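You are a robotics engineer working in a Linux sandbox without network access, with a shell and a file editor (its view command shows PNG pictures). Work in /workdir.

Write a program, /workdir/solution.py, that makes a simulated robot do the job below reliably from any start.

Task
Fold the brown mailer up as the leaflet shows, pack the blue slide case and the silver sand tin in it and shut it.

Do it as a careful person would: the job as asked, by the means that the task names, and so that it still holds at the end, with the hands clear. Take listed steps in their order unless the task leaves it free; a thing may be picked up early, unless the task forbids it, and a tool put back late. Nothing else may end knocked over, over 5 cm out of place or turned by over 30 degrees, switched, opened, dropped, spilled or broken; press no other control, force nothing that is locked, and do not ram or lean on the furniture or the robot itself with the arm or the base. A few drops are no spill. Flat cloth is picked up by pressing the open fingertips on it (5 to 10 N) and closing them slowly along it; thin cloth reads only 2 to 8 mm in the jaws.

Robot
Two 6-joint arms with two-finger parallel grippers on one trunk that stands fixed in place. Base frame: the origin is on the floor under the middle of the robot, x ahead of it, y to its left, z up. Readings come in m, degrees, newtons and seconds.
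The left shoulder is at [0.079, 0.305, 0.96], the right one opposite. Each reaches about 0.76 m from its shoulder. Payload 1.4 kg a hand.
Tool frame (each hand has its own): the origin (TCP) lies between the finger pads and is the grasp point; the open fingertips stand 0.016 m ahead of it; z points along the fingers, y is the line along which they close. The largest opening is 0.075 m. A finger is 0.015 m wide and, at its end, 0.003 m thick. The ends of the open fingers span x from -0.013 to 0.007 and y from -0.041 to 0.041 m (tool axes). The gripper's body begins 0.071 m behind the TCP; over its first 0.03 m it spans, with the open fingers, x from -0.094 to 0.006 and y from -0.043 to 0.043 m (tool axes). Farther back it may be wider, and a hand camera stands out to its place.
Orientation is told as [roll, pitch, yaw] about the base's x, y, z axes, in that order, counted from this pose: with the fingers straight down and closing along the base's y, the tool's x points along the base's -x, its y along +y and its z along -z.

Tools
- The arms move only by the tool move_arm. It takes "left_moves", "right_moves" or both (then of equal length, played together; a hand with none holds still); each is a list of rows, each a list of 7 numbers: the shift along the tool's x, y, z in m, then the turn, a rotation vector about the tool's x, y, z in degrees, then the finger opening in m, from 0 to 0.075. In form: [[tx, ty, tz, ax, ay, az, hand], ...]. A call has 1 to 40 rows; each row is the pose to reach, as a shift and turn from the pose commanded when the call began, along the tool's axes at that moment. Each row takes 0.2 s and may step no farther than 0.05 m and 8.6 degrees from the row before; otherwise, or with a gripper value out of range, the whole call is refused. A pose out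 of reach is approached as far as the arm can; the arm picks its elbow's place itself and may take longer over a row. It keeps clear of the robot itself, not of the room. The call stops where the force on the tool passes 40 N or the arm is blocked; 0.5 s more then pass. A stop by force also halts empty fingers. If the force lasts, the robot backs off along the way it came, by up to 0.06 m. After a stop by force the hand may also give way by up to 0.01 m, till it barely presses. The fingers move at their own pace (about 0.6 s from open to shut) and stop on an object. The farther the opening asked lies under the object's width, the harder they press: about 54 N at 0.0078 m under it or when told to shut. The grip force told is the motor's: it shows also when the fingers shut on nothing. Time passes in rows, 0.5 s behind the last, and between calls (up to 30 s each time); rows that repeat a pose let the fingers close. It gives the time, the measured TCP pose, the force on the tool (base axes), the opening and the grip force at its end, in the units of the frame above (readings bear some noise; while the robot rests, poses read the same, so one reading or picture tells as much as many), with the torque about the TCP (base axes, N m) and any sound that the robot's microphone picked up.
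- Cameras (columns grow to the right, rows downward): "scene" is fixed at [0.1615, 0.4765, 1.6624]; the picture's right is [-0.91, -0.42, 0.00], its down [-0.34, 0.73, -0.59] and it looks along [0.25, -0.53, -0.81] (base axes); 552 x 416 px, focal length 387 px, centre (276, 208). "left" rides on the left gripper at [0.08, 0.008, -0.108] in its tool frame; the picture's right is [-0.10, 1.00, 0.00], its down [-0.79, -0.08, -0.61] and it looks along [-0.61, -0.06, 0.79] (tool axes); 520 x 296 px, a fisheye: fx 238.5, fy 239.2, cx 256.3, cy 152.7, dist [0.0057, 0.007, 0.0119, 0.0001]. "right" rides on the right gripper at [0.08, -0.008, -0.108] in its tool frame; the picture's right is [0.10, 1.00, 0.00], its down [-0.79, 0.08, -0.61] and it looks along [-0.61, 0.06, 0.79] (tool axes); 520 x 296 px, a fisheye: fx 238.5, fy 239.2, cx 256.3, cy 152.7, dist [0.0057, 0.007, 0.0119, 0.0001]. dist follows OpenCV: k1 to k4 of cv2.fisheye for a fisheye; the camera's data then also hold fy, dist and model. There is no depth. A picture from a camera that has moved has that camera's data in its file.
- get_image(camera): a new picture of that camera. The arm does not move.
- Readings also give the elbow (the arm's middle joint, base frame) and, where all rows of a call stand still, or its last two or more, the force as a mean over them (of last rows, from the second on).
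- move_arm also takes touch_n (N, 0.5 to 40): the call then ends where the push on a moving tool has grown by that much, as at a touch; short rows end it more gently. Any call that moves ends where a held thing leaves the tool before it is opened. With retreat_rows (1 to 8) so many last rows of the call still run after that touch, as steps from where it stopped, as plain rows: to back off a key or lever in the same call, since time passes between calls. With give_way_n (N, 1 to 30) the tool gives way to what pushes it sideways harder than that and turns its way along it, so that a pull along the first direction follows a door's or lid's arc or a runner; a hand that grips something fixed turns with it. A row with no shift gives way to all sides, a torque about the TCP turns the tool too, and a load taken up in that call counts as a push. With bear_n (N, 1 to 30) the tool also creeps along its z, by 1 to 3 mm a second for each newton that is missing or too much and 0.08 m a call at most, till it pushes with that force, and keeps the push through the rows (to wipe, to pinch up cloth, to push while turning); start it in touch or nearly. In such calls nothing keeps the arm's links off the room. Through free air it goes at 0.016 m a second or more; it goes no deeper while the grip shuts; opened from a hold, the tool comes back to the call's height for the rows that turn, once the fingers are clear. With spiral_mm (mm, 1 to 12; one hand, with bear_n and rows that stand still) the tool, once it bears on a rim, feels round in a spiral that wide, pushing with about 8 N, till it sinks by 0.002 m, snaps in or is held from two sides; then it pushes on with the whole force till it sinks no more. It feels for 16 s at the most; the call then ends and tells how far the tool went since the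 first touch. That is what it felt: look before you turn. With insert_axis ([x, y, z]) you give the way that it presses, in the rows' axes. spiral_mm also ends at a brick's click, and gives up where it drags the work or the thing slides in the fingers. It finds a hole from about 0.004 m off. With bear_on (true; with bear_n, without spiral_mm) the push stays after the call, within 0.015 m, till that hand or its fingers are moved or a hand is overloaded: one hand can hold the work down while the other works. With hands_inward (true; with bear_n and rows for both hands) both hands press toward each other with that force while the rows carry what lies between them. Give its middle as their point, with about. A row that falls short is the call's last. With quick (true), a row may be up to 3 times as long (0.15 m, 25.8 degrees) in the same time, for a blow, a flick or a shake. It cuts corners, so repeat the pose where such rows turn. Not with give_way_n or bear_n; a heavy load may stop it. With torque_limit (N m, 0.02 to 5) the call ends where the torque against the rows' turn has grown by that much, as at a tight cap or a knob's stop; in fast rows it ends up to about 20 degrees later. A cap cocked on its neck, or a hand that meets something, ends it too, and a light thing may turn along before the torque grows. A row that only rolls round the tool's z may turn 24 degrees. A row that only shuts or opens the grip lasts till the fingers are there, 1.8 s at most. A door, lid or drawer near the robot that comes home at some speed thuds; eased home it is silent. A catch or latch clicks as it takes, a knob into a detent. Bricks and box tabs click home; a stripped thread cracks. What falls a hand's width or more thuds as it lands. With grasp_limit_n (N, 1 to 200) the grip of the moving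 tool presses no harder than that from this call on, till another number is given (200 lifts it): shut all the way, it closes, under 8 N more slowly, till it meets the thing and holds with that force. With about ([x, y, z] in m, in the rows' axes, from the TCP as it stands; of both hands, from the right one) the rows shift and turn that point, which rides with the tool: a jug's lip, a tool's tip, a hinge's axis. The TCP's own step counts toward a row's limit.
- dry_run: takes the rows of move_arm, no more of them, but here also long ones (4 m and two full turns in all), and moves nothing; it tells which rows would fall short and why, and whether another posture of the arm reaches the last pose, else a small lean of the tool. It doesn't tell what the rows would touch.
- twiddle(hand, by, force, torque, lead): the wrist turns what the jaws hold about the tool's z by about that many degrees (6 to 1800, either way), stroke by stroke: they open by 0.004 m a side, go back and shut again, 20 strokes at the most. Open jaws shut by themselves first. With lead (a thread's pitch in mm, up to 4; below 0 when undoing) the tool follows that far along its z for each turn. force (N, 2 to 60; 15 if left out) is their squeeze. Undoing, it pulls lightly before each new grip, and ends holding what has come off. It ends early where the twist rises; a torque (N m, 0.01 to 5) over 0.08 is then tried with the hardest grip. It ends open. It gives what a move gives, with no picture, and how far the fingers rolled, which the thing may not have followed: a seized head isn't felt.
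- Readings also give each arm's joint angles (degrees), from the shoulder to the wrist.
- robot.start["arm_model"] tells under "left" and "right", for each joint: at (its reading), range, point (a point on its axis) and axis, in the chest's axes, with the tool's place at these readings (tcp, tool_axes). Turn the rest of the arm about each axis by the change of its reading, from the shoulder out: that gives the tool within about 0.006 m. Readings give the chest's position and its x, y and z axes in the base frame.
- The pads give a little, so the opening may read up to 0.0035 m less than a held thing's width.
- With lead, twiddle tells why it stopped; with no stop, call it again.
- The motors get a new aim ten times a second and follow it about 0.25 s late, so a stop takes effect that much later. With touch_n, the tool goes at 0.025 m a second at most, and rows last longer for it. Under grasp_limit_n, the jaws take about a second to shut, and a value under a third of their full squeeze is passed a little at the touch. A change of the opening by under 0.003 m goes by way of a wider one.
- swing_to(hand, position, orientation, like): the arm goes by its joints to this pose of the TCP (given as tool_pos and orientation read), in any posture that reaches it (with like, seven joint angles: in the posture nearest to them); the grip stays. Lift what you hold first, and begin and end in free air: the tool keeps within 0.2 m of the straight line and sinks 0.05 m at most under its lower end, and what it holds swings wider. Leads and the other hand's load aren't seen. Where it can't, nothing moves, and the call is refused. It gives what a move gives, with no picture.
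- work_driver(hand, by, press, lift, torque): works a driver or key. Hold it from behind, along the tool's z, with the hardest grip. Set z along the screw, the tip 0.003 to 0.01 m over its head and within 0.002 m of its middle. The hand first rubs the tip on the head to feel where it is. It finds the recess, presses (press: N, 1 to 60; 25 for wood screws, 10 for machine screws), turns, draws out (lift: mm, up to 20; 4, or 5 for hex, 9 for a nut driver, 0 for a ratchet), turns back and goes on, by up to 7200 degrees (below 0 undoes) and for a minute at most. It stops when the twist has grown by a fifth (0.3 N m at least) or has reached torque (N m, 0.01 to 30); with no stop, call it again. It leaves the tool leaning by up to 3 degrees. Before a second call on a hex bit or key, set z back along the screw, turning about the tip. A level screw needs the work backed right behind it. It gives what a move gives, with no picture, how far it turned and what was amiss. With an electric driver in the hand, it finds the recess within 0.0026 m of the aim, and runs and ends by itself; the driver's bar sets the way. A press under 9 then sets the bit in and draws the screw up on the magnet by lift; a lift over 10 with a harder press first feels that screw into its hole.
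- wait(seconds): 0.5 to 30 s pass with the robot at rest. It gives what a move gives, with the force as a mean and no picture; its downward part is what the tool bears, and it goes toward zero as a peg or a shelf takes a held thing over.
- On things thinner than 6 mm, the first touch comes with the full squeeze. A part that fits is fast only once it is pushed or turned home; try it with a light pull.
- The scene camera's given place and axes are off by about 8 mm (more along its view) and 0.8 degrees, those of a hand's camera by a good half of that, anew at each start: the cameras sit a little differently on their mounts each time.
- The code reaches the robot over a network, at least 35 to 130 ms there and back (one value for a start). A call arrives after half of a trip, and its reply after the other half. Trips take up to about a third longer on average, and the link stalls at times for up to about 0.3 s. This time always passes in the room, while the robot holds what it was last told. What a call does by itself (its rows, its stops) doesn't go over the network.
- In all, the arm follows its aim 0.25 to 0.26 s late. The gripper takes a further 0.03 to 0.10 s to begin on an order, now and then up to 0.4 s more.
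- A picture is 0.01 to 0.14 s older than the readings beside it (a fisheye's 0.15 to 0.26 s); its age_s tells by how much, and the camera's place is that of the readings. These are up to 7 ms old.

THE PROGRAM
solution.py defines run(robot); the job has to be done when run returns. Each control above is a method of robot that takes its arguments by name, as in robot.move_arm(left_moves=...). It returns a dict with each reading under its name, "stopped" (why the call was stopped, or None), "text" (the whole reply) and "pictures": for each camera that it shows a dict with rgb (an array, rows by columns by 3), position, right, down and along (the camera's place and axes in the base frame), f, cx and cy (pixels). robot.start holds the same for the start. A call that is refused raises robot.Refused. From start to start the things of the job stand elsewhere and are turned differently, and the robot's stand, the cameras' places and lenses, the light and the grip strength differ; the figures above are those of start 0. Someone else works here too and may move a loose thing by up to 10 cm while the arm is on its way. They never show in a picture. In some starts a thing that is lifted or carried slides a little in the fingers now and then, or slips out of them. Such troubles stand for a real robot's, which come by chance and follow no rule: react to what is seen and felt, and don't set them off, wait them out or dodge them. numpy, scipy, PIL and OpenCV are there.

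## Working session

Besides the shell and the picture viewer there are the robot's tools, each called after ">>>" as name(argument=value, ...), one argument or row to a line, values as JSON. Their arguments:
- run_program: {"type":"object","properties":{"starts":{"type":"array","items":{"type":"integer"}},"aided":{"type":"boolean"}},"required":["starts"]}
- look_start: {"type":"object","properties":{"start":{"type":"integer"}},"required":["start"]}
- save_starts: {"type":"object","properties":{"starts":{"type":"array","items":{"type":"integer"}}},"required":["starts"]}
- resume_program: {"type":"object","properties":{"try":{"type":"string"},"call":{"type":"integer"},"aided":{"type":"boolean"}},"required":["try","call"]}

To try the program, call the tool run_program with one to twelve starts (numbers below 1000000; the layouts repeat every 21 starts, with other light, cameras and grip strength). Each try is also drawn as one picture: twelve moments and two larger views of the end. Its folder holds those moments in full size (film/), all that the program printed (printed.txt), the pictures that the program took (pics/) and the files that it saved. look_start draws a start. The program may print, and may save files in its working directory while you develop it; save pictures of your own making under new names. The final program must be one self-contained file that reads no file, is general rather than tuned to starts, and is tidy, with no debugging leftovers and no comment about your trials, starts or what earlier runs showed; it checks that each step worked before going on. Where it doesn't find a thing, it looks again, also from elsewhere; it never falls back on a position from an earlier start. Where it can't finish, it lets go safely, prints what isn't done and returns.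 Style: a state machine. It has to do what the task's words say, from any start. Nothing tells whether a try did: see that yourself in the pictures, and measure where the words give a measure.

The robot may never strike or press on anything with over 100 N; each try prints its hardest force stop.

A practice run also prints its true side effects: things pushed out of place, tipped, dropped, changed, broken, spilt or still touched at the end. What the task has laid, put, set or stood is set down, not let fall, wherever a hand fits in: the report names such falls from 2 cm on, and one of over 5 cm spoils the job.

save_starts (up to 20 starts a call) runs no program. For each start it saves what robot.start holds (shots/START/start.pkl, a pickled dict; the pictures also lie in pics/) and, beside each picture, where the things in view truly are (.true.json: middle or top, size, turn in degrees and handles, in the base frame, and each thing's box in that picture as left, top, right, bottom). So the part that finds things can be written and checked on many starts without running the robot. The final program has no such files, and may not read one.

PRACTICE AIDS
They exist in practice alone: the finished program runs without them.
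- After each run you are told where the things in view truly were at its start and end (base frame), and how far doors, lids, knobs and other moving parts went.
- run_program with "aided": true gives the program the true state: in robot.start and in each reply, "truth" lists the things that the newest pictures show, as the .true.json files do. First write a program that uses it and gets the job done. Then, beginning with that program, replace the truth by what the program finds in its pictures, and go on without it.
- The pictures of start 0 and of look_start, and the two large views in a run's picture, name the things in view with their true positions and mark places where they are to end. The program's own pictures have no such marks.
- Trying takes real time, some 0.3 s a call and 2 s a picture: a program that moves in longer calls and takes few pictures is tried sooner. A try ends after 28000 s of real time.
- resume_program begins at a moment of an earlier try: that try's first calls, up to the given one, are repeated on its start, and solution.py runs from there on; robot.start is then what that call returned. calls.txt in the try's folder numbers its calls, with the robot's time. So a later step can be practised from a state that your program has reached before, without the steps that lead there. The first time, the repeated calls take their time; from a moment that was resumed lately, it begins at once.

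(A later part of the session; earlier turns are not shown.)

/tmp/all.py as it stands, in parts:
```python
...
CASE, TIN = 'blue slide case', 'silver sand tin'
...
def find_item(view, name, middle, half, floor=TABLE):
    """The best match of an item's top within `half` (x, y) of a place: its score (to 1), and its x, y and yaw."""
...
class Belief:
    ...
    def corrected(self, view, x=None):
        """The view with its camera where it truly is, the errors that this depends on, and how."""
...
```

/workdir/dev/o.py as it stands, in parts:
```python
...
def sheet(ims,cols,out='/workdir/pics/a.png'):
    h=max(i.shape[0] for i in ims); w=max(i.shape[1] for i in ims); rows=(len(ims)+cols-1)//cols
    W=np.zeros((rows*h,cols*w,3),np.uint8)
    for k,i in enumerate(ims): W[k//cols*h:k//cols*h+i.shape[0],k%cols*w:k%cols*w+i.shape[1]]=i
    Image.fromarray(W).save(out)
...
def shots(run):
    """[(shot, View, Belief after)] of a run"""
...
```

```bash
cd /workdir; cat src/f_job.py
```

```text
# ---------------------------------------------------------------- the job
SIGHT = np.array([-0.55, 0.0, 0.835])
CAMERA = np.array([80.0, 0.0, -108.0])


BLANK = np.vstack(PANEL_POINTS)
PLAIN = {CASE: 0.3, TIN: 0.4}
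PACKING_TILT = 32


class Job(Rig):
    def __init__(self, robot):
        super().__init__(robot)
        self.items, self.table, self.foot, self.path = {}, None, None, None

    def local(self, x, y, z):
        """A place over the table, in the mailer's frame."""
        return (np.array([x, y, TABLE + z]) - self.mailer.origin) @ self.mailer.axes

    def heading(self, azimuth, tilt, roll):
        """Tool axes in the mailer's frame for an azimuth of the robot's."""
        return aim(azimuth - self.mailer.yaw, tilt, roll)

    def survey(self):
        for hand in HANDS:
            self.grip(hand, OPEN)
        for hand in sorted(HANDS, key=lambda hand: -abs(self.read_pose(hand)[0][1])):
            self.rest(hand)
        view = self.picture('scene')
        found, match = search_mailer(view, Mailer(400, 0, 0), np.arange(0, 360, 4))
        self.belief.mean[PLACE] = found.x, found.y, found.yaw
        if self.belief.observe(view) < 0.5:
            raise Trouble('the mailer is not in sight')
        self.mailer, views = self.belief.mailer(), [view]
        for hand in HANDS:
            seen = 0
            for q in self.viewpoints(hand):
                self.fly(hand, (*forward(hand, q)[:2], None))
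                seen += self.look(hand, search=seen < 2) > 0.6
                views.append(self.view)
            self.rest(hand)
            if seen < 3:
                raise Trouble(f'the {hand} camera does not find the mailer')
        views = [self.belief.corrected(view)[0] for view in views]
        self.table, self.others['leaflet'] = table_and_leaflet(views)
        self.foot = self.others['leaflet'][:, 0].min()
        for name in SIZE:
            if not any(self.notice(name, view) for view in views):
                self.seek(name)

    def viewpoints(self, hand, count=5):
        """Postures as unlike as can be from which a hand's camera overlooks the mailer, the highest first."""
        obstacles, options = self.obstacles(hand), []
        for azimuth, tilt, roll, distance in itertools.product((0, 30, 60, 90), (0, 20, 40, 60), range(0, 360, 45), (270, 330)):
            R = self.heading(-SIDE[hand] * azimuth, tilt, roll)
            eye = np.array([0, 30, 0]) - R @ SIGHT * distance
            q, margin = self.posture(hand, eye, R, CAMERA)
            if margin > 6 and q[2] < 155 and eye[2] > 170 and (self.mailer.axes @ eye)[0] < 40 and self.clearance(hand, q, OPEN, obstacles) > 45:
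                options.append((eye[2], q))
        chosen = [max(options, key=lambda option: option[0])[1]]
        while len(chosen) < count:
            chosen.append(max((q for _, q in options), key=lambda q: np.linalg.norm((q - chosen) * [2, 2, 2, 1, 1, 0.6], axis=1).min()))
        return chosen[:1] + sorted(chosen[1:], key=lambda q: q[5] * np.sign(chosen[0][5]), reverse=True)


    # ------------------------------------------------------------ the things to pack
    def notice(self, name, view, near=None):
        """Find an item in a view, anywhere on the table or near a place, and note where it lies."""
        middle, half = (self.table.mean(0), np.diff(self.table, axis=0)[0] / 2) if near is None else (near[:2], (130, 130))
        score, pose = find_item(view, name, middle, half)
        if score < PLAIN[name] + 0.05 * (near is None):
            return False
        self.lay(name, pose)
        return True

    def lay(self, name, pose):
        top = np.mgrid[-0.5:0.5:7j, -0.5:0.5:5j, 1:2].reshape(3, -1).T
        top = top[np.hypot(top[:, 0], top[:, 1]) < 0.51] if name == TIN else top
        self.items[name], self.others[name] = pose, top * SIZE[name] @ rotv(UP, pose[2]).T + [*pose[:2], TABLE]

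    def spy(self, name, camera, near=None):
        self.look(camera)
        return self.notice(name, self.belief.corrected(self.view)[0], near)

    def seek(self, name):
        for hand in HANDS:
            self.rest(hand)
        if self.spy(name, 'scene'):
            return
        for azimuth, hand in itertools.product((0, -45, 45, -80), HANDS):
            self.rest(hand, azimuth * SIDE[hand])
            if self.spy(name, hand):
                return
        raise Trouble(f'the {name} is not in sight')

    def hand_for(self, name):
        """The nearer hand, the azimuth from its shoulder to the item, and the distance."""
        x, y, _ = self.items[name]
        hand = HANDS[int(y < 0)]
        x, y, _ = np.array([x, y, 0]) - MIRROR[hand] @ SHOULDER
        return hand, np.degrees(np.arctan2(y, x)), np.hypot(x, y)

    def grasp_for(self, name, tilts):
        """The azimuth and tilt with which the nearer hand can best take an item, or None."""
        (hand, radial, _), (x, y, yaw) = self.hand_for(name), self.items[name]
        obstacles = self.obstacles(hand, but=name)
        turns = [wrap(yaw - radial + half) for half in (0, 180)] if name == CASE else np.arange(-90, 91, 15)
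        for tilt, turn in itertools.product(tilts, sorted(turns, key=abs)):
            R = self.heading(radial + turn, tilt, 180)
            postures = [self.posture(hand, self.local(x, y, z), R) for z in (4, 80)]
            if all(margin > 3 and self.clearance(hand, q, OPEN, obstacles, TABLE - 20) > 8 for q, margin in postures):
                return radial + turn, tilt
        return None

    def take(self, name, tilts):
        """Grip an item; returns the hand and its azimuth and tilt, or None where no grasp with these tilts is at hand."""
        for _ in range(5):
            (hand, _, _), before, grasp = self.hand_for(name), self.items[name], self.grasp_for(name, tilts)
            if grasp is None:
                return None
            R = self.heading(*grasp, 180)
            self.fly(hand, self.way(hand, self.local(*before[:2], 80), R, grip=OPEN))
            if not self.spy(name, hand, before):
                self.seek(name)
                continue
            x, y, yaw = self.items[name]
            twist = wrap(yaw - grasp[0], 180) * (name == CASE)
            if np.hypot(x - before[0], y - before[1]) > 15 or abs(twist) > 8:
                continue
            grasp = grasp[0] + twist, grasp[1]
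            R = self.heading(*grasp, 180)
            self.go(hand, self.way(hand, self.local(x, y, 32), R), step=20)
            if self.spy(name, hand, before) and np.hypot(*(self.items[name][:2] - [x, y])) > 8:
                continue
            self.settle(hand, self.local(x, y, 4), R, step=12)
            self.grip(hand, 0, grasp_limit_n=30)
            self.say('took', hand)
            if -5 < self.opening(hand) - SIZE[name][1] < 3:
                del self.others[name]
                return hand, *grasp
            self.grip(hand, OPEN, loose=True, grasp_limit_n=200)
            self.lift(hand, 70)
        raise Trouble(f'the {name} does not come between the fingers')

    def bring(self, name, hand, stops):
        """Carry the held item through stops (place in the mailer's frame, azimuth, tilt), set it down at the last and open."""
        steps = [step for a, b in zip(stops, stops[1:]) for step in np.linspace(a, b, int(np.abs(np.subtract(b, a)).max() / 25) + 2)[1:]]
        ways = [self.way(hand, step[:3], self.heading(*step[3:], 180)) for step in steps]
        place, R = steps[-1][:3], self.heading(*steps[-1][3:], 180)
        self.go(hand, *ways[:-1], step=26)
        self.say('carried', hand)
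        if self.opening(hand) < SIZE[name][1] - 8:
            raise Trouble(f'the {name} has slipped out')
        shift = self.settle(hand, place + 12 * UP, R, step=10)
        self.go(hand, self.way(hand, place + shift - 2 * UP, R), step=5, hold=1)
        self.say('down', hand)
        self.grip(hand, SIZE[name][1] + 7, hold=2, grasp_limit_n=200)
        self.lay(name, np.r_[(self.mailer.origin + self.mailer.axes @ place)[:2], steps[-1][3]])

    def in_the_way(self, x, y, radius):
        if np.hypot((x - self.path[-1][0]) / (250 + radius), y / (295 + radius)) < 1:
            return True
        return any(cdist([[x, y]], (BLANK @ rotv(UP, pose[2]).T)[:, :2] + pose[:2]).min() < radius + 20 for pose in self.path)

    def berth(self, name, hand):
        """A free place beside the work, on a hand's side."""
        low, high = self.table
        places = itertools.product(range(300, 520, 20), SIDE[hand] * np.arange(340, 540, 20))
        for x, y in sorted(places, key=lambda place: np.hypot(place[0] - 400, abs(place[1]) - 400)):
            crowded = any(np.hypot(x - pose[0], y - pose[1]) < 130 for other, pose in self.items.items() if other != name)
            if x > low[0] + 80 and low[1] + 70 < y < high[1] - 70 and not crowded and not self.in_the_way(x, y, 45):
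                return x, y
        raise Trouble(f'there is no free place for the {name}')

    def draw_near(self, name):
        """Slide an item that lies too far off for a grasp toward the arm: the tin nipped at its near side, the case pressed on top."""
        hand, radial, _ = self.hand_for(name)
        press = 5.0 * (name == CASE)

        def spot(height, short):
            return np.r_[self.items[name][:2], height] - short * unit(radial)

        for tilt, height, short in ((20, 20, 0), (30, 20, 0), (40, 20, 0), (45, 20, 10)) if press else ((46, 7, 0), (48, 9, 5), (50, 11, 10), (52, 12, 17)):
            R = self.heading(radial, tilt, 180)
            if self.posture(hand, self.local(*spot(height, short)), R)[1] > 4:
                break
        self.fly(hand, self.way(hand, self.local(*spot(125, 55)), R, grip=OPEN))
        if not self.spy(name, hand, self.items[name]):
            return self.seek(name)
        start, obstacles = spot(height, short), self.obstacles(hand, but=name)[:, :2]

        def track(turn):
            return start - np.outer(np.arange(15, 125, 15), unit(radial + turn))

        turn = max(range(-60, 61, 15), key=lambda turn: min(cdist(track(turn)[:, :2], obstacles).min(), 60) - abs(turn) / 10)
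        force = -(press * UP + (0.5 + 0.5 * press) * unit(radial + turn)) @ self.mailer.axes
        self.go(hand, self.way(hand, self.local(*spot(height + 20, short + 15)), R, grip=0 if press else OPEN), step=15, hold=2)
        self.go(hand, self.way(hand, self.local(*start), R), self.way(hand, self.local(*start), R, -press * UP), step=5)
        self.grip(hand, 0, grasp_limit_n=12, loose=True)
        self.say('nipped', hand)
        self.go(hand, *[self.way(hand, self.local(*place), R, force) for place in track(turn)], step=12, hold=1, loose=True)
        self.say('drawn', hand)
        self.grip(hand, 0 if press else OPEN, grasp_limit_n=200, loose=True)
        self.lift(hand, 70)
        self.lay(name, np.r_[track(turn)[-1, :2], self.items[name][2]])
        self.grip(hand, OPEN)
        if not self.spy(name, hand, self.items[name]):
            self.seek(name)

    def park(self, name):
        """Set an item down beside the work, turned so that it is easy to take."""
        for _ in range(4):
            held = self.take(name, (0, 20, 32, 40))
            if held:
                hand, azimuth, tilt = held
                start, goal = self.items[name][:2], self.berth(name, hand)
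                self.bring(name, hand, [(*self.local(*place, z), turn, tilt) for place, z, turn in
                                        ((start, 4, azimuth), (start, 35, azimuth), (goal, 35, 0), (goal, 4, 0))])
                return self.lift(hand, 70)
            self.draw_near(name)
        raise Trouble(f'the {name} is out of reach')

    def at_hand(self, name):
        x, y, _ = self.items[name]
        return abs(y) > 200 and not self.in_the_way(x, y, SIZE[name][0] / 2) and self.grasp_for(name, [PACKING_TILT]) is not None

    def pack(self, name):
        held = self.take(name, [PACKING_TILT]) if abs(self.items[name][1]) > 180 else None
        if held is None:
            self.park(name)
            return self.pack(name)
        hand, azimuth, tilt = held
        start, x, ahead = self.local(*self.items[name][:2], 4), {CASE: -30, TIN: 24}[name], wrap(self.mailer.yaw + 90)
        beside = np.sign(start[0]) * min(abs(start[0]), 200)
        self.bring(name, hand, [(*start, azimuth, tilt), (*start + 35 * UP, azimuth, tilt), (beside, -70, 90, ahead, tilt), (x, -70, 90, ahead, tilt),
                                (x, -8, 88, ahead, tilt), (x, 3, 50, ahead, tilt), (x, 4, 7, ahead, tilt)])
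        R = self.pose(hand)[1]
        self.go(hand, *[self.way(hand, np.array([x, y, z]), R) for y, z in ((2, 32), (-20, 75), (-75, 110))], step=15, hold=1)
        self.grip(hand, OPEN)
        self.unsure(1, 0.5)
        self.look(hand)
        self.rest(hand)

    # ------------------------------------------------------------ laying the blank out
    def course(self, yaw):
        """Poses through which the flat blank gets to its work place, with the lid to one side, clear of the leaflet."""
        start = self.belief.mean[PLACE]
        goal = np.array([min(self.foot - 252, 440), -50 * unit(yaw)[0], start[2] + wrap(yaw - start[2])])
        poses = np.linspace(start, goal, int(np.abs((goal - start) * [1, 1, 3]).max() / 12) + 3)
        for pose in poses[1:-1]:
            extent = (BLANK @ rotv(UP, pose[2]).T)[:, 0]
            pose[0] = min(max(pose[0], self.table[0, 0] - 125 - extent.min()), self.foot - 22 - extent.max())
        return poses

    def clear(self):
        for name in SIZE:
            if not self.at_hand(name):
                self.park(name)
                self.rest(self.hand_for(name)[0])

    def drag(self):
        """Slide the blank along its course with the shut fingertips of both hands pressed on it."""
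        middle = self.path[len(self.path) // 2]

        def track(hand, centre):
            """Where a hand presses at each pose of the course (in the mailer's present frame), and its axes."""
            spot = np.array([*centre, 0]) + 95 * SIDE[hand] * unit(90 - middle[2])
            places = np.array([pose[:2] + (rotv(UP, pose[2]) @ spot)[:2] for pose in self.path])
            x, y = places.mean(0) - (MIRROR[hand] @ SHOULDER)[:2]
            R = self.heading(np.degrees(np.arctan2(y, x)), 30, 180)
            return np.array([self.local(*place, CARD) for place in places]), R, places[:, 0].min() - self.table[0, 0]

        def margin(centre):
            tracks = {hand: track(hand, centre) for hand in HANDS}
            return min(min(20, inset - 15, *[self.posture(hand, place, R)[1] for place in places[::2]]) for hand, (places, R, inset) in tracks.items())

        centre = max(itertools.product((0, -25, 25), (30, 55, 5)), key=margin)
        before = self.belief.mean[PLACE].copy()
        for hand in HANDS:
            places, R, _ = track(hand, centre)
            self.fly(hand, self.way(hand, places[0] + 60 * UP, R, grip=0))
            if self.look(hand) < 0.45 or np.abs(self.belief.mean[PLACE] - before).max() > 12:
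                raise Trouble('the mailer is not where it was')
        down, along, ends = {}, {}, {}
        for hand in HANDS:
            places, R, _ = track(hand, centre)
            forces = [5.5 * step / (np.linalg.norm(step) + 0.5) - 9 * UP for step in np.gradient(places, axis=0)]
            down[hand] = [self.way(hand, places[0] + height * UP, R, -force * UP) for height, force in ((34, 0), (8, 0), (4, 0), (0, 0), (0, 3), (0, 6), (0, 9))]
            along[hand], ends[hand] = [self.way(hand, place, R, force) for place, force in zip(places, forces)], (places[-1], R, forces[-1])
        self.move(down, step=30)
        self.say('pressed', *HANDS)
        self.move(along, hold=1)
        for _ in range(2):
            self.say('lagging', *HANDS)
            ends = {hand: (place, R, force + np.clip(0.2 * (place - self.pose(hand)[0]), -2, 2) * [1, 1, 0]) for hand, (place, R, force) in ends.items()}
            self.move({hand: [self.way(hand, *ends[hand])] for hand in HANDS}, step=5, hold=1)
        self.belief.mean[PLACE] = self.path[-1]
        self.unsure(8, 4)
        self.say('dragged', *HANDS)
        for hand in HANDS:
            self.lift(hand, 110)
        for hand in HANDS:
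            self.look(hand, search=hand == 'left')

    def lay_out(self):
        for _ in range(5):
            self.path = min((self.course(0), self.course(180)), key=lambda path: abs(path[-1, 2] - path[0, 2]))
            if (np.abs(self.path[-1] - self.path[0]) < [14, 25, 4.5]).all():
                for hand in HANDS:
                    self.rest(hand)
                return
            self.clear()
            self.drag()
        raise Trouble('the mailer does not come to its work place')
```

```bash
cd /workdir; cat src/g_walls.py src/h_ears.py src/i_lid.py
```

```text
    # ------------------------------------------------------------ small skills
    def spot(self, name, x, y, z=CARD / 2, **angles):
        """A point of a panel, and the panel's inward normal, with some creases at other angles than the present ones."""
        R, t = fold(self.mailer.angles | angles)[name]
        return R @ [x, y, z] + t, R[:, 2]

    def flat_side(self, hand, place, azimuth, *tilts):
        """The roll with which the fingers' flat side faces an azimuth and the arm is farthest from its limits."""
        return max((90, -90), key=lambda roll: min(self.posture(hand, place, aim(azimuth, tilt, roll))[1] for tilt in tilts))

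    def press(self, hand, place, R, force=16.0):
        """Hold the card down with the shut fingertips."""
        place = np.array(place, float)
        self.fly(hand, self.way(hand, place + 45 * UP, R, grip=0))
        self.look(hand)
        self.go(hand, self.way(hand, place + 8 * UP, R), step=20)
        self.go(hand, self.way(hand, place, R), self.way(hand, place, R, -force * UP), step=6)

    def lift(self, hand, height=50.0):
        place, R = self.pose(hand)
        top = next((place + k * height * UP for k in (1, 0.7, 0.4) if self.posture(hand, place + k * height * UP, R)[1] > 0), place - 30 * R[:, 2])
        self.go(hand, self.way(hand, place + 0.1 * (top - place), R), self.way(hand, top, R), step=20)

    def touch_table(self, hand, place, R, at):
        """Lower a fingertip till the arm lags behind; returns the height at which it stands."""
        for z in np.arange(-2.0, -15, -3):
            self.go(hand, self.way(hand, place + z * UP, R, at=at), step=5)
            height = self.pose(hand, at)[0][2]
            if height - z > 1.8:
                return height
        raise Trouble('the table is not where it was seen')

    def scoop(self, hand, name, edge, upto=42, push=8.0):
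        """Give a flap that lies flat a first bend: a fingertip bears against its cut edge and lifts it by friction."""
        _, hinge, out, _ = PANELS[name]
        edge = np.array([*edge, 0.0])
        length, azimuth = (edge - hinge) @ out, np.degrees(np.arctan2(-out[1], -out[0]))
        roll = self.flat_side(hand, edge, azimuth, -4, -20)
        R = aim(azimuth, -4, roll)
        at = np.array([0.0, -2 * np.sign(out @ R[:, 1]), 16.0])
        self.fly(hand, self.way(hand, edge + 10 * out + 40 * UP, R, grip=0, at=at))
        self.look(hand)
        self.go(hand, self.way(hand, edge + 8 * out + 5 * UP, R, at=at), step=20)
        edge[2] = self.touch_table(hand, edge + 8 * out, R, at)
        self.go(hand, *[self.way(hand, edge + gap * out, R, -force * out - 1.5 * UP, at=at) for gap, force in ((8, 0), (0, 1), (0, push))], step=4)
        edge += out * ((self.pose(hand, at)[0] - edge) @ out)
        self.go(hand, self.way(hand, edge, R, -push * out - 1.5 * UP, at=at), step=4)
        edge += out * ((self.pose(hand, at)[0] - edge) @ out)
        ways = []
        for angle in range(3, upto + 1, 3):
            turn = rotv(np.cross(out, UP), angle)
            R = aim(azimuth, -np.clip(angle - 3, 4, 20), roll)
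            ways.append(self.way(hand, edge + length * (turn @ out - out), R, turn @ (min(1.2, angle / 12) * UP - push * out), at=at))
        self.go(hand, *ways, step=6)
        self.say('arc', hand, at=at)
        place = self.pose(hand, at)[0]
        self.go(hand, self.way(hand, place + 3 * turn @ out, R, at=at), self.way(hand, place + 25 * out + 10 * UP, R, at=at), step=10)
        self.unsure(2, 1, **{name: (0.5 * upto - 5, 8)})
        self.look(hand)
        return self.mailer.angles[name] > 9

    def against(self, hand, name, x, y, angle, R):
        """The command that bears against the front or back wall's outer face and holds it at an angle."""
        place, normal = self.spot(name, x, y, -2.0, **{name: angle})
        return self.way(hand, place, R, normal * (50 + 0.9 * angle + 11 * max(angle - 137, 0)) / (abs(y) - 54) - UP * np.clip(angle - 110, 0, 20) / 20)

    # ------------------------------------------------------------ front and back wall
    def sideways(self):
        """The hands at the front wall and at the lid, and the mailer's x toward the robot, while the lid points to one side."""
        return ('right', 'left', -1) if self.mailer.axes[1, 1] > 0 else ('left', 'right', 1)

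    def scoop_tuck(self):
        first, second, near = self.sideways()
        self.press(first, (20 * near, 145, 4), aim(90, 50, -90 * near))
        assert self.scoop(second, 'tuck', (20 * near, 279.5))
        self.lift(first)

    def raise_front(self):
        first, second, near = self.sideways()
        x = 32 * near
        self.fly(first, self.way(first, (x, -150, 70), aim(90, 20, -90 * near)))
        self.press(second, (x, 25, 4), aim(-90, 50, 90 * near))
        assert self.scoop(first, 'front', (x, -117.3))
        R = aim(90, 52, -90 * near)
        self.fly(first, self.way(first, (x, -135, 20), R))
        self.go(first, self.way(first, (x, -126, 4), R), self.way(first, (x, -108, 4), R), step=10)
        self.go(first, *[self.against(first, 'front', x, -102, a, aim(90, np.interp(a, [30, 90], [52, 58]), -90 * near)) for a in range(10, 131, 10)], step=12)
        self.go(first, *[self.against(first, 'front', x, -102, a, aim(90, 58, -90 * near)) for a in (140, 148, 156)], step=4)
        self.say('bend', first)
        self.unsure(2, 1, front=(150, 4), **{'front_ear' + k: (-30, 10) for k in '+-'})
        self.lift(second)
        self.say('left', first)
        self.look(second)

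    def raise_back(self):
        first, second, near = self.sideways()
        x = 15 * near

        def axes(tilt):
            return aim(-90 - near * np.interp(tilt, [52, 70], [0, 10]), tilt, 90 * near)

        def polar(angle, radius, tilt, push=0.0):
            along = rotv([1, 0, 0], angle) @ [0, 1, 0]
            return self.way(second, [x, 54.1, 1.5] + radius * along, axes(tilt), push * np.cross([1, 0, 0], along))

        self.fly(second, self.way(second, (x, 300, 25), axes(52)))
        self.look(second)
        self.go(second, *[self.way(second, (x, y, z), axes(tilt)) for y, z, tilt in ((290, 7, 54), (260, 8, 56), (230, 17, 66), (197, 29, 75))], step=10)
        self.say('under', second, first)
        for part in (((20, 143, 76), (30, 143, 76), (40, 142, 74)), ((55, 141, 70), (70, 141, 66)), ((85, 140, 66), (95, 139, 66), (106, 139, 66))):
            self.go(second, *[polar(*p, 1.0) for p in part], step=15)
            self.say('lift', second, first)
        self.go(second, *[polar(*p) for p in ((90, 140, 66), (75, 141, 66), (60, 142, 70), (42, 142, 74), (40, 52, 74))], step=15)
        self.say('back', second, first)
        for part in (((50, 48, 72), (65, 48, 70)), ((80, 48, 66), (95, 48, 60), (110, 48, 60)), ((120, 48, 60),)):
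            self.go(second, *[self.against(second, 'back', x, 54 + r, a, axes(tilt)) for a, r, tilt in part], step=15)
            self.say('bend', second, first)
        RA, R = self.pose(first)[1], axes(60)

        def both(*pairs):
            self.move({first: [self.against(first, 'front', 32 * near, -102, a, RA) for a, _ in pairs],
                       second: [self.against(second, 'back', x, 102, a, R) for _, a in pairs]}, step=5)

        both((148, 124), (140, 130), (134, 136), (132, 142))
        self.wait(12)
        self.say('held', second, first)
        both((128, 130), (118, 118), (104, 104))
        self.move({first: [self.way(first, (32 * near, -90, 50), RA)], second: [self.way(second, (x, 90, 50), R)]}, step=8)
        self.unsure(4, 2, front=(88, 4), back=(80, 4), lid=(0, 3), tuck=(15, 6), **{'front_ear' + k: (-15, 8) for k in '+-'})
        self.move({first: [self.way(first, (32 * near, -170, 80), RA)], second: [self.way(second, (x, 190, 80), R)]}, hold=1)
        self.look(first)
        self.look(second)

    # ------------------------------------------------------------ ears
    def pinch(self, hand, wall, place, R, lead):
        """Grip the front or back wall, coming in by `lead`, and so stand it upright."""
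        place, self.holds[hand] = np.array(place, float), (np.array(place, float), R, np.array(lead, float))
        self.fly(hand, self.way(hand, place + lead, R, grip=OPEN))
        self.look(hand)
        self.go(hand, self.way(hand, place + 0.7 * np.array(lead), R, grip=50), self.way(hand, place, R), step=15)
        self.go(hand, self.way(hand, place, R, grip=25), self.way(hand, place, R, grip=12), self.way(hand, place, R, grip=0), hold=3, loose=True)
        if not 0.8 < self.opening(hand) < 5:
            raise Trouble(f'the {wall} wall is not between the fingers')
        self.unsure(2.5, 1, **{wall: (90, 2)})
        return place

    def let_go(self, hand, lead, opening=30):
        place, R = self.pose(hand)
        self.go(hand, self.way(hand, place, R), self.way(hand, place, R, grip=opening), hold=2, loose=True)
        self.go(hand, self.way(hand, place + lead, R), step=20)

    def carry(self, hand, place, R):
        """Slide the mailer by its gripped front wall toward its work place, lid at the far side, as far as the wrist turns."""
        start, ways = self.mailer, []
        change = np.array([max(400, self.table[0, 0] + 72) - start.x, -start.y, wrap(-90 - start.yaw)])
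        for k in np.linspace(0, 1, int(np.abs(change * [1, 1, 3]).max() / 12) + 2):
            last, self.mailer = self.mailer, Mailer(*self.belief.mean[PLACE] + k * change, start.angles)
            if k and self.posture(hand, place, R)[1] < 3:
                self.mailer = last
                break
            ways.append(self.way(hand, place + UP, R))
        self.go(hand, *ways, hold=1)
        self.belief.mean[PLACE] = self.mailer.x, self.mailer.y, self.mailer.yaw
        self.unsure(4, 2)

    def turn_box(self):
        hand, other, near = self.sideways()
        self.rest(other)
        R = aim(90 - 90 * near, 0, 0)
        self.carry(hand, self.pinch(hand, 'front', (30 * near, -54.1, 39), R, 65 * UP), R)
        self.say('turned', hand)
        self.let_go(hand, 50 * UP, OPEN)
        self.unsure(4, 1, front=(87, 3), back=(77, 5))
        self.look(hand)
        self.rest(hand)

    def hold_box(self, side):
        """The hand of the other side grips the front wall and presses it down."""
        hand, R = HANDS[side < 0], aim(90 - 90 * side, 32, 180)
        place = self.pinch(hand, 'front', (-38 * side, -54.1, 39), R, 65 * UP)
        self.carry(hand, place, R)
        self.go(hand, self.way(hand, place, R, -6 * UP), step=5)
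        self.say('hold', hand)
        return place, R

    def hold_back(self, side):
        hand, R = HANDS[side < 0], aim(90 - 90 * side, 54, 0)
        self.let_go(hand, 60 * UP)
        self.unsure(2, 1, front=(87, 3))
        place = self.pinch(hand, 'back', (-72 * side, 54.1, 41), R, (-85 * side, 0, 10))
        self.go(hand, self.way(hand, place, R, -6 * UP), step=5)
        self.say('hold', hand)
        self.held = place, R

    def bear(self, hand, point, normal, R, force, grip=None):
        """The command with which the shut fingertips bear on a surface point, pushing along its normal."""
        x, y, _ = normal @ R
        return self.way(hand, point - normal * (5.5 * abs(x) + 2.8 * abs(y)), R, force, grip)

    def fold_ear(self, side, wall, upto=154):
        hand, name, R = HANDS[side > 0], wall + '_ear' + '-+'[side > 0], aim(90 + 90 * side, 39, 14 * side)
        x, y = side * 124, {'front': -71, 'back': 71}[wall]

        def at(angle, push=1.0):
            point, normal = self.spot(name, x, y, 0, **{name: angle})
            return self.bear(hand, point, normal, R, push * (17 + 0.3 * angle) / 39 * normal, 0)

        first = self.mailer.angles[name] - 20
        start = self.spot(name, x, y, -3, **{name: first})[0]
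        self.fly(hand, self.way(hand, start + [35 * side, 0, 12], R, grip=0))
        self.look(hand)
        self.go(hand, self.way(hand, start, R), *[at(a) for a in np.arange(first + 20, upto, 10)], at(upto), step=8, hold=8)
        self.say('swept', hand)
        self.go(hand, *[at(a) for a in (135, 120, 105, 90)], self.way(hand, (135 * side, y * 0.25, 20), R), step=10, hold=1)
        self.unsure(1.5, 1, **{name: (85, 6), wall: (self.mailer.angles[wall] - 2, 4)})
        self.look(hand)

    def fold_ears(self, side):
        self.held = self.hold_box(side)
        for wall in ('back', 'front'):
            self.fold_ear(side, wall)

    def swap(self, side):
        hand = HANDS[side < 0]
        self.let_go(hand, self.holds[hand][2], 50)
        for hand in HANDS:
            self.rest(hand)

    # ------------------------------------------------------------ side walls
    def fold_side(self, side):
        holder, hand, k = HANDS[side < 0], HANDS[side > 0], '-+'[side > 0]
        held, held_axes = self.held

        def tipped(angle, press):
            turn, pivot = rotv([0, -side, 0], angle), np.array([-88.3 * side, 0, 0])
            return self.way(holder, pivot + turn @ (held - pivot), turn @ held_axes, -press * UP)

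        def tips(upper, tilt, opening):
            """The command that has the upper fingertip at a place (outward, up) of the side wall's section."""
            x, z = np.array(upper) + opening / 2 * np.array([np.cos(np.radians(tilt)), -np.sin(np.radians(tilt))])
            return self.way(hand, np.array([side * x, -6, z]), aim(90 + 90 * side, tilt, 90 * side) @ rotv([0, 1, 0], -np.interp(tilt, [30, 60], [30, 22])), grip=opening)

        def arc(angle, radius):
            return 88.3 + radius * np.cos(np.radians(angle)), 1.5 + radius * np.sin(np.radians(angle))

        self.fly(hand, tips((250, 20), 54, 0))
        self.look(hand)
        self.go(holder, tipped(0, 2), tipped(7, 2), step=2, turn=1, hold=1)
        self.say('tipped', holder)
        self.go(hand, tips((235, 11), 54, 0), tips((203, 11), 54, 0), step=10)
        self.go(holder, tipped(0, 2), tipped(0, 7), step=2, turn=1)
        self.say('under', hand, holder)
        self.go(hand, *[tips(arc(a, r), t, w) for a, r, t, w in ((15, 115, 60, 0), (30, 116, 66, 0), (45, 116, 68, 0), (60, 116, 68, 0), (72, 116, 66, 30), (85, 116, 64, 70))], step=12)
        self.say('up', hand, holder)
        for part in ((((78, 117), 66, 70), ((56, 109), 60, 70)), (((39, 92), 42, 70), ((30, 68), 29, 70)), (((35, 39), 12, 57), ((46, 25), 3, 45)), (((56, 17), 0, 35), ((62, 13), 0, 29))):
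            self.go(hand, *[tips(*p) for p in part], step=6, turn=4, loose=True)
            self.say('over', hand)
        self.go(hand, tips((76, 13), 0, 15), tips((85, 13), 0, 0), hold=4, loose=True)
        self.say('pinch', hand, holder)
        self.save('pinched')
        self.seat(side)

    def seat(self, side):
        holder, hand, k = HANDS[side < 0], HANDS[side > 0], '-+'[side > 0]
        place, R = self.pose(hand)
        self.clicks = 0
        self.go(hand, self.way(hand, place, R, (2 * side, 0, -3)), self.way(hand, place, R, (2.5 * side, 0, -3), 12), step=4, hold=3, loose=True)
        self.say('drag', hand)
        self.let_go(hand, (0, -25, 70), 34)
        self.say('free', hand)
        self.go(hand, self.way(hand, (81.5 * side, 0, 84), R, grip=0), self.way(hand, (81.5 * side, 0, 72), R), step=10)
        for force in (8, 13, 18):
            self.go(hand, self.way(hand, (81.5 * side, 0, 68), R, -force * UP), step=5)
            self.say('press', hand)
            if self.clicks >= 2:
                break
        self.lift(hand)
        self.unsure(2, 1, **{n + k: (90, 4) for n in ('outer', 'top', 'inner', 'front_ear', 'back_ear')})
        self.look(hand)

    # ------------------------------------------------------------ lid
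    def lean(self):
        return self.mailer.angles['back'] + self.mailer.angles['lid'] - 90

    def fold_wing(self, side, upto=162):
        holder, hand, name = HANDS[side < 0], HANDS[side > 0], 'wing' + '-+'[side > 0]

        def grasp():
            return self.spot('lid', -48 * side, 200)[0], rotv([1, 0, 0], self.lean()) @ aim(90 - 90 * side, 45, 180)

        def axes(angle):
            return aim(90 + side * np.interp(angle, [0, 160], [78, 35]), 55, 180)

        def at(angle):
            point, normal = self.spot(name, 121 * side, 178, 0, **{name: angle})
            force = normal * np.clip(28 + 0.5 * angle, 0, max(1.7 * angle, 0)) / 44
            return self.bear(hand, point, normal, axes(angle), force), self.way(holder, held, R, -force - UP)

        def sweep(angles, **options):
            ways = [at(angle) for angle in angles]
            self.move({hand: [way[0] for way in ways], holder: [way[1] for way in ways]}, step=15, **options)

        held, R = grasp()
        self.fly(holder, self.way(holder, held + [-85 * side, 3, 32], R, grip=OPEN))
        self.look(holder)
        self.fly(hand, self.way(hand, self.spot(name, 140 * side, 182, -28)[0], axes(0), grip=0))
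        self.look(hand)
        held, R = grasp()
        self.go(holder, self.way(holder, held + [-22 * side, 3, 28], R), self.way(holder, held, R), step=20)
        self.go(holder, *[self.way(holder, held, R, grip=w) for w in (45, 25, 12, 0)], hold=3, loose=True)
        self.say('pinched', holder)
        self.go(hand, self.way(hand, self.spot(name, 121 * side, 178, -16)[0], axes(0)), step=15)
        for part in (range(0, 61, 10), range(70, 121, 10), range(130, upto, 8)):
            sweep(part)
            self.say('sweep', hand, holder)
        sweep([upto], hold=8)
        self.say('swept', hand, holder)
        sweep([145, 130, 115, 100, 85])
        self.go(hand, self.way(hand, self.spot(name, 130 * side, 178, -30, **{name: 85})[0], axes(85)), hold=1)
        self.let_go(holder, (-22 * side, 3, 28), 50)
        self.go(holder, self.way(holder, held + [-85 * side, 3, 32], R))
        self.unsure(3, 2, lid=(0, 3), tuck=(12, 5), **{name: (95, 8)})
        self.look(hand)
        self.look(holder)

    def hold_wall(self, side, force=13.0):
        """Press a side wall down, near its front end; returns what makes the command that also withstands a push."""
        hand, R, at = HANDS[side > 0], aim(90 + 90 * side, 42, 0), np.array([-4.0, 0, 16])
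        self.fly(hand, self.way(hand, (112 * side, -22, 95), R, grip=0, at=at))
        self.look(hand)
        place = np.array([87 * side, -22, 66])
        self.settle(hand, place + 5 * UP, R, at=at, step=15)
        self.go(hand, self.way(hand, place, R, at=at), self.way(hand, place, R, -force * UP, at=at), step=5)
        self.say('holding', hand, at=at)
        return lambda push: self.way(hand, place, R, -force * UP - push * [0.6, 0.6, 0], at=at)

    def bend_tuck(self, side=1):
        hand = HANDS[side > 0]

        def at(tuck, lid=0.0, back=0.0, grip=None):
            lid += self.mailer.angles['lid']
            R = rotv([1, 0, 0], self.mailer.angles['back'] - 90 + lid + tuck) @ aim(90 + 90 * side, 45, 180)
            push = np.clip(2.6 * (tuck - 15), 0, 43 + 0.78 * tuck) / 105
            return self.way(hand, self.spot('tuck', 42 * side, 246, tuck=tuck, lid=lid)[0] - back * R[:, 2], R, (0, push, 0), grip)

        self.hold_wall(-side)
        self.fly(hand, at(self.mailer.angles['tuck'], back=70, grip=OPEN))
        self.look(hand)
        start = self.mailer.angles['tuck']
        self.go(hand, at(start), step=20)
        self.go(hand, *[at(start, grip=w) for w in (45, 25, 12, 0)], hold=3, loose=True)
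        self.say('pinched', hand)
        self.go(hand, *[at(a, -a / 9) for a in range(25, 91, 8)], turn=5, hold=5)
        self.say('bent', hand)
        self.go(hand, *[at(a, -a / 18) for a in range(80, 44, -9)], turn=5)
        R = self.pose(hand)[1]
        self.let_go(hand, -65 * R[:, 2], 20)
        self.unsure(1.5, 1, lid=(0, 3), tuck=(45, 8))
        self.look(hand)
        self.lift(OTHER[hand], 25)
        for hand in HANDS:
            self.rest(hand)

    def close(self, side=1):
        hand, angles = HANDS[side > 0], dict(self.mailer.angles)
        holder = HANDS[side < 0]

        brace = self.hold_wall(-side, 17)

        def at(lean, tuck, gap=0.0):
            lid = lean + 90 - angles['back']
            point, normal = self.spot('tuck', -42 * side, 255, -gap, lid=lid, tuck=tuck)
            moments = [np.clip(2.6 * (a - angles[n]), 0, 44 + 0.8 * a) for n, a in (('lid', lid), ('tuck', tuck))]
            push = moments[1] / 33
            drag = (moments[0] - push * (33 + 104.7 * np.cos(np.radians(tuck)))) / (104.7 * np.sin(np.radians(tuck)))
            R = aim(90 + side * np.interp(lean + tuck, [50, 140], [65, 25]), np.interp(lean + tuck, [50, 160], [36, 48]), 180)
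            x, y, _ = normal @ R
            return point - normal * (5.5 * abs(x) + 2.8 * abs(y)), R, (push * normal - drag * np.cross(normal, [1, 0, 0])) * (gap == 0)

        lean, tuck = self.lean(), angles['tuck']
        self.fly(hand, self.way(hand, *at(lean, tuck, 25), grip=0))
        self.look(hand)
        self.go(hand, self.way(hand, *at(lean, tuck, 4)), step=10)
        for part in (((5, tuck + 5), (15, tuck + 9), (25, tuck + 14), (33, 66), (39, 76), (43, 86)), ((46, 96), (49, 105), (53, 109)), ((60, 109), (66, 107), (73, 102))):
            steps = [at(*p) for a, b in zip(((lean, tuck),) + part, part) for p in np.linspace(a, b, 4)[1:]]
            lean, tuck = part[-1]
            self.move({hand: [self.way(hand, *step) for step in steps], holder: [brace(step[2]) for step in steps]})
            self.say('close', hand, holder)
        place, R = self.pose(hand)
        self.move({hand: [self.way(hand, place + [0, -12, 3], R), self.way(hand, place + [0, -20, 45], R)], holder: [brace(np.zeros(3))]}, step=8, hold=2)
        self.say('off', hand)
        self.go(hand, self.way(hand, (0, -30, 125), R), self.way(hand, (0, -30, 72), R), self.way(hand, (0, -30, 67), R, -2.5 * UP), step=8, hold=3)
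        self.say('pressed', hand)
        self.lift(hand, 70)
        self.lift(HANDS[side < 0], 70)
        self.wait(3)
        self.say('left', hand)
        self.unsure(1, 1, lid=(90, 8), tuck=(88, 5))
        self.look(hand)
```

```bash
cd /workdir; ls runs | tail -5; grep -v '^ *SOUND' runs/054*/printed.txt | tail -48 | cut -c1-200; cat dev/o.py; cat dev/dryall.py
```

```text
050_start8
051_start8
052_start8
053_start8
054_start8
CHECKPOINT swap1 call 209 t=440
CHECKPOINT fold_ears-1 call 225 t=479
CHECKPOINT pinched call 236 t=505
CHECKPOINT fold_side-1 call 243 t=516
CHECKPOINT swap-1 call 247 t=525
CHECKPOINT fold_wing1 call 265 t=556
CHECKPOINT fold_wing-1 call 283 t=585
285 look left 0.80 box err 2 1 1.0 back=84(-0~0) lid=-0(-0~1) tuck=10(+1~1) w-=95(-4~1) fe-=90(+1~3) be-=89(+0~4) o-=90(+1~0) top-=85(+3~3) i-=94(-3~3) w+=93(+0~2)
287 holding L[-88.4 -23.8  64.1] F[ -0.1  -0.3 -12.8] w0.0 | box err 2 1 1.0 
289 look right 0.67 box err 2 1 1.0 w-=95(-4~1)
291 pinched R[ 41.6  72.  193. ] F[ 0.2 -0.1  0. ] w1.9 | box err 1 1 1.0 
292 bent R[ 41.3  67.2 171.8] F[ 1.8 -2.   1. ] w1.9 | box err 1 -1 -0.0 lid=-8 tuck=87
296 look right 0.78 box err -0 0 -0.5 lid=-1(-0~1) tuck=45(-1~1)
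CHECKPOINT bend_tuck call 299 t=623
301 look right 0.00 box err 1 0 -0.5 
303 look right 0.00 box err 1 0 -0.5 
305 look right 0.86 box err 1 0 -0.5 
307 look right 0.83 box err 1 0 -0.5 
309 look right 0.83 box err 1 0 -0.4 
312 took R[310.6  65.9   3. ] F[ 0.   0.3 -0.3] w53.4 | box err 1 0 -0.4 
313 carried R[24.1  3.8 30. ] F[-0.2  1.  -1.7] w52.8 | box err 1 1 -0.4 w+=90
317 down R[24.3  4.5  6. ] F[-0.2  1.1 -2.3] w52.8 | box err -0 1 -0.4 
321 look right 0.67 box err -1 0 0.2 w+=73(+20~2)
CHECKPOINT packTIN call 322 t=656
324 look left 0.83 box err -0 -0 0.3 w+=73(+20~2)
326 look left 0.81 box err -0 -0 0.3 w+=73(+20~2)
329 took L[-404.6   -1.3    3.5] F[-0.5  1.1 -2.6] w36.4 | box err -0 -0 0.3 
330 carried L[-31.6   1.7  29.9] F[ 0.4  1.3 -3.1] w36.4 | box err -0 -0 0.3 w-=92
335 down L[-28.7   5.3   7.7] F[ 0.4  1.  -2.6] w36.4 | box err -0 -0 0.3 
339 look left 0.71 box err -0 1 0.6 w-=84(+7~1)
CHECKPOINT packCASE call 340 t=685
342 look left 0.70 box err 0 0 0.7 w-=84(+7~1) w+=74(+20~2)
345 holding L[-88.3 -25.3  63.2] F[ -0.7  -0.1 -16.4] w0.0 | box err 0 0 0.7 
347 look right 0.75 box err 1 -0 0.6 w-=84(+7~1) w+=74(+20~2)
349 close R[-34.6 -39.  116.8] F[-0.   0.2 -0.5] w0.0 L[-84.3 -26.2  66.7] F[ -0.8  -1.  -16.2] w0.0 | box err 1 -0 0.6 back=87 lid=5 tuck=46
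350 close R[-41.6 -24.  105.4] F[ 0.1 -0.2  0.5] w0.0 L[-84.1 -26.7  66.6] F[ -1.1  -2.4 -16. ] w0.0 | box err 1 -0 0.6 
351 close R[-42.8 -33.4  72.8] F[-0.4  0.7 -0.5] w0.0 L[-84.3 -26.6  66.4] F[ -1.   -2.2 -16. ] w0.0 | box err 1 -0 0.6 
352 off R[-43.3 -53.5 116.5] F[ 0.9 -1.6  1.9] w0.0 | box err 1 -0 0.6 
353 pressed R[  6.5 -37.3  58.1] F[ 0.1  0.2 -0.4] w0.0 | box err 1 -0 0.6 
356 left R[  5.5 -37.1 127. ] F[ 1.  -2.   2.4] w0.0 | box err 1 -0 0.6 
357 look right 0.61 box err 0 0 0.3 lid=5(+93~1) tuck=46(+42~5) w-=84(+7~1) w+=74(+20~2)
CHECKPOINT close call 357 t=725
import glob, json, pickle, time, os, sys
open('/tmp/all.py','w').write(''.join(open(_f).read() for _f in sorted(glob.glob('/workdir/src/[a-y]_*.py')))); exec(compile(open('/tmp/all.py').read(),'/tmp/all.py','exec'))
from PIL import Image
np.set_printoptions(precision=1,suppress=True,linewidth=170)
def loadpic(f):
    f=f.replace('.png',''); c=json.load(open(f+'.json')); c['rgb']=np.array(Image.open(f+'.png').convert('RGB')); return c
def draw(view,mailer,sc=1.3):
    im=cv2.resize(view.rgb,None,fx=sc,fy=sc,interpolation=cv2.INTER_CUBIC)
    idx,P,uv,n,o=visible_edges(view,mailer)
    if len(idx):
        off,pl,hid=find_edges(view,uv,n,o,3)
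        for p,oo,f,l,h in zip(uv,o,off,pl,hid):
            col=(120,120,255) if h else ((0,255,0) if oo else (0,255,255)) if (l>0.3 and abs(f)<1.5) else (255,0,0)
            cv2.circle(im,tuple(np.round((p+0.5)*sc-0.5).astype(int)),1,col,-1)
    return im
def sheet(ims,cols,out='/workdir/pics/a.png'):
    h=max(i.shape[0] for i in ims); w=max(i.shape[1] for i in ims); rows=(len(ims)+cols-1)//cols
    W=np.zeros((rows*h,cols*w,3),np.uint8)
    for k,i in enumerate(ims): W[k//cols*h:k//cols*h+i.shape[0],k%cols*w:k%cols*w+i.shape[1]]=i
    Image.fromarray(W).save(out)
def things(k,cam='scene'):
    return {t['name']:t for t in json.load(open(f'/workdir/shots/{k}/pics/000_{cam}.true.json'))['things']}
class FakeRobot:
    """plays moves perfectly; no pictures"""
    def __init__(s,k=6): s.start=pickle.load(open(f'/workdir/shots/{k}/start.pkl','rb'))
def offline(x,y,yaw,**ang):
    j=Job(FakeRobot()); j.belief.mean[PLACE]=x,y,yaw
    for k,v in ang.items(): j.belief.mean[CREASE[k]]=v
    j.mailer=j.belief.mailer(); return j
def sketch(j,qs,views=((90,0),(0,0),(0,89.9)),sc=0.9,size=(500,380),c=(0,0,110)):
    """qs: list of (hand,q,opening); box frame"""
    m=j.mailer; loc=lambda P:(P-m.origin)@m.axes; polys=[]; ims=[]
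    for n,(Rn,t) in fold(m.angles).items(): polys.append((np.c_[PANELS[n][3],np.full(len(PANELS[n][3]),1.5)]@Rn.T+t,(200,160,100),0))
    for hand,q,g in qs:
        col=(90,90,220) if hand=='left' else (90,200,90); p,R,_=j.belief.true_pose(hand,q)
        for b in hull_points(g).reshape(-1,8,3): polys.append((loc(b@R.T+p),col,1))
        for b in j.limbs(hand,q): polys.append((loc(b[None]),col,2))
    for az,el in views:
        a,e=np.radians([az,el]); d=np.array([np.sin(a)*np.cos(e),-np.cos(a)*np.cos(e),np.sin(e)]); r=np.array([np.cos(a),np.sin(a),0]); u=np.cross(d,r)
        im=np.full((size[1],size[0],3),255,np.uint8)
        for P,col,kind in sorted(polys,key=lambda t:(t[0]@d).mean()):
            Q=P-c; uv=np.c_[size[0]/2+sc*Q@r,size[1]/2-sc*Q@u].astype(np.int32)
            if kind==2: uv=cv2.ellipse2Poly(tuple(map(int,uv[0])),(int(LIMB*sc),)*2,0,0,360,20)
            if kind: uv=cv2.convexHull(uv)
            ov=im.copy(); cv2.fillPoly(ov,[uv],col); im=cv2.addWeighted(im,0.5,ov,0.5,0); cv2.polylines(im,[uv],True,(0,0,0),1)
        ims.append(im)
    return np.hstack(ims)
def gaps(j,hand,q,g,skip=2,panels=NAMES):
    """nearest (mm, part, panel), leaving out the fingertips"""
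    p,R,_=j.belief.true_pose(hand,q); B=hull(g); out=[]; balls=j.limbs(hand,q)
    nm=['body','motor','cam']+['fin%d'%(i//2) for i in range(10)]
    for n,pts,Rn,t in zip(NAMES,PANEL_POINTS,*j.mailer.panels()):
        if n not in panels: continue
        P=pts@Rn.T+t; near=((P-p)@R)[:,None]
        d=np.linalg.norm(np.maximum(np.maximum(B[:,0]-near,near-B[:,1]),0),axis=2).min(0)
        out+=[(round(v),a,n) for i,(v,a) in enumerate(zip(d,nm)) if not 3<=i<3+2*skip]+[(round(cdist(balls,P).min()-LIMB),'arm',n)]
    out.append((round(min((hull_points(g)[:24]@R.T+p)[:,2].min(),balls[:,2].min()-LIMB)-TABLE),'any','table'))
    return sorted(set(out))[:3]
class Dry(Job):
    """plays steps offline; records reach margins"""
    def __init__(s,x,y,yaw,seed=0,**ang):
        Job.__init__(s,FakeRobot()); s.belief.mean[PLACE]=x,y,yaw; s.worst=(99,); s.low=(99,)
        if seed:
            r=np.random.default_rng(seed)
            for h in HANDS: s.belief.mean[ARM[h]]=r.normal(size=len(ARM_SD))*ARM_SD
        for k,v in ang.items(): s.belief.mean[CREASE[k]]=v
        s.mailer=s.belief.mailer()
        for h in HANDS: s.command[h]=(np.array([300.,420*SIDE[h],930]),aim(0,0,180),OPEN)
    unl={}
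    def way(s,h,place,R,force=(0,0,0),grip=None,at=TIP):
        w=Job.way(s,h,place,R,force,grip,at)
        if np.any(force): s.unl[np.round(w[0],3).tobytes()]=Job.way(s,h,place,R,at=at)[:2]
        return w
    def read_pose(s,h): return s.unl.get(np.round(s.command[h][0],3).tobytes(),s.command[h][:2]) if hasattr(s,'command') else Job.read_pose(s,h)
    def opening(s,h): return max(s.command[h][2],2.) if hasattr(s,'command') else OPEN
    def move(s,ways,step=45.,turn=8.,**k):
        for h in ways:
            for row in s.rows(h,ways[h],step,turn):
                q,m=inverse(h,*row[:2]); s.command[h]=row
                if m<s.worst[0]: s.worst=(round(m),h,np.round(q),np.round(s.pose(h)[0]))
        s.clicks+=2
    def look(s,*a,**k): return 1.
    def say(s,*a,**k): pass
    def save(s,*a): pass
    def wait(s,*a): pass
    def touch_table(s,*a): return 0.
def dry(steps,places,ang={},seeds=(0,1,2,3)):
    for P in places:
        for seed in seeds:
            j=Dry(*P,seed,**ang); out=[]
            for st in steps.split():
                f,*a=st.split(':'); j.worst=(99,)
                try: getattr(j,f)(*map(eval,a)); out.append('%s %s'%(st,j.worst[0] if j.worst[0]>6 else j.worst))
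                except Trouble as e: out.append('%s FAIL %s'%(st,e)); break
            print(P,seed,*out,sep=' | ')
TRAY=dict(front=88,back=84,tuck=16,**{n+k:90 for n in ('outer','top','inner','front_ear','back_ear') for k in '+-'})
def shots(run):
    """[(shot, View, Belief after)] of a run"""
    d=sorted(glob.glob('/workdir/runs/%s*'%run),key=len)[0]; out=[]; files=sorted(glob.glob(d+'/pics/*.png'))
    S=pickle.load(open(d+'/shots.pkl','rb')); files=files[len(files)-len(S):]
    for s,f in zip(S,files):
        assert s['cam'] in f,(s['cam'],f)
        v=View(loadpic(f),s['view']['tone']); v.__dict__.update(s['view']); b=Belief(); b.__dict__.update(s.get('post',s['prior'])); out.append((s,v,b))
    return out
exec(open('/workdir/dev/o.py').read())
L=pickle.load(open('/workdir/dev/layouts.pkl','rb'))
class D2(Dry):
    width=2.; log=None
    def spy(s,*a,**k): return True
    def opening(s,h): return max(s.command[h][2],s.width) if hasattr(s,'command') else OPEN
    def take(s,name,tilts):
        s.width=SIZE[name][1]; r=Dry.take(s,name,tilts)
        if r is None: s.width=2.
        s.log.append('%s%s'%(name[0],'-' if r is None else '(%s,%d,%d)'%(r[0][0],*r[1:]))); return r
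    def bring(s,*a): Dry.bring(s,*a); s.width=2.
    def draw_near(s,n): s.log.append('draw'); Dry.draw_near(s,n)
STEPS='lay_out clear scoop_tuck raise_front raise_back turn_box fold_ears:1 hold_back:1 fold_side:1 swap:1 fold_ears:-1 fold_side:-1 swap:-1 fold_wing:1 fold_wing:-1 bend_tuck pack:TIN pack:CASE close'
def one(k,seed,steps=STEPS):
    l=L[k]; j=D2(*l['brown mailer'],seed); j.table=l['table']; j.others['leaflet']=l['leaflet']; j.foot=l['leaflet'][:,0].min(); j.log=[]
    for n in SIZE: j.lay(n,l[n])
    out=[]
    for st in steps.split():
        f,*a=st.split(':'); j.worst=(99,)
        try:
            if f=='unhold': j.lift('left'); j.rest('right'); j.rest('left')
            else: getattr(j,f)(*map(eval,a))
            if j.worst[0]<1: out.append('%s %s'%(st,j.worst))
        except Trouble as e: out.append('%s FAIL %s'%(st,e)); break
    print(k,seed,j.path[-1] if j.path is not None else '',*j.log,'|',*out,flush=True); return j
if __name__=='__main__':
    for k in eval(sys.argv[1]):
        for seed in eval(sys.argv[2]): one(k,seed*100+k if seed else 0,*sys.argv[3:])
```

```bash
cd /workdir; cat > /tmp/t.py <<'E'
exec(open('/workdir/dev/o.py').read())
S=shots('054')
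ims=[]
for s,v,b in S:
    if 300<=s['n']<=310:
        vv=b.corrected(v)[0]; print(s['n'],s['cam'],vv.p,find_item(vv,TIN,(450,-300),(200,200)))
        ims.append(cv2.resize(v.rgb,None,fx=.7,fy=.7))
sheet(ims,3)
d=pickle.load(open(glob.glob('/workdir/runs/054*/ck_bend_tuck.pkl')[0],'rb'))[0]; print(d['items'])
E
python3 /tmp/t.py; grep -h look runs/053*/printed.txt runs/054*/printed.txt runs/04[0136]*/printed.txt | awk '{print $1,$3,$4}' | awk '$3<0.6' | tr '\n' ';'; sed -n 298,312p runs/054*/calls.txt | cut -c1-120
```

```text
301 right [ 307.3 -371.8  886.5] (0.47851741313934326, array([ 442., -396.,  144.]))
303 right [ 310.9 -368.6  839.3] (0.43434810638427734, array([ 460., -348.,  144.]))
305 right [ 325.3 -338.5  884.8] (0.5266050696372986, array([ 472., -318.,  144.]))
307 right [ 337.4 -317.8  884. ] (0.5173536539077759, array([ 472., -318.,  144.]))
309 right [ 337.3 -318.5  838.3] (0.3744961619377136, array([ 472., -318.,  144.]))
{'blue slide case': array([440., 400.,   0.]), 'silver sand tin': array([ 440., -400.,    0.])}
139 left 0.49;184 left 0.53;301 right 0.00;303 right 0.00;154 left 0.58;231 right 0.59;236 right 0.39;298 619.3 s move_arm
299 623.1 s move_arm
300 626.3 s move_arm
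301 626.4 s get_image
302 627.9 s move_arm
303 628.0 s get_image
304 629.6 s move_arm
305 629.7 s get_image
306 631.0 s move_arm
307 631.0 s get_image
308 632.5 s move_arm
309 632.6 s get_image
310 634.0 s move_arm
311 634.8 s move_arm
312 636.4 s move_arm
```

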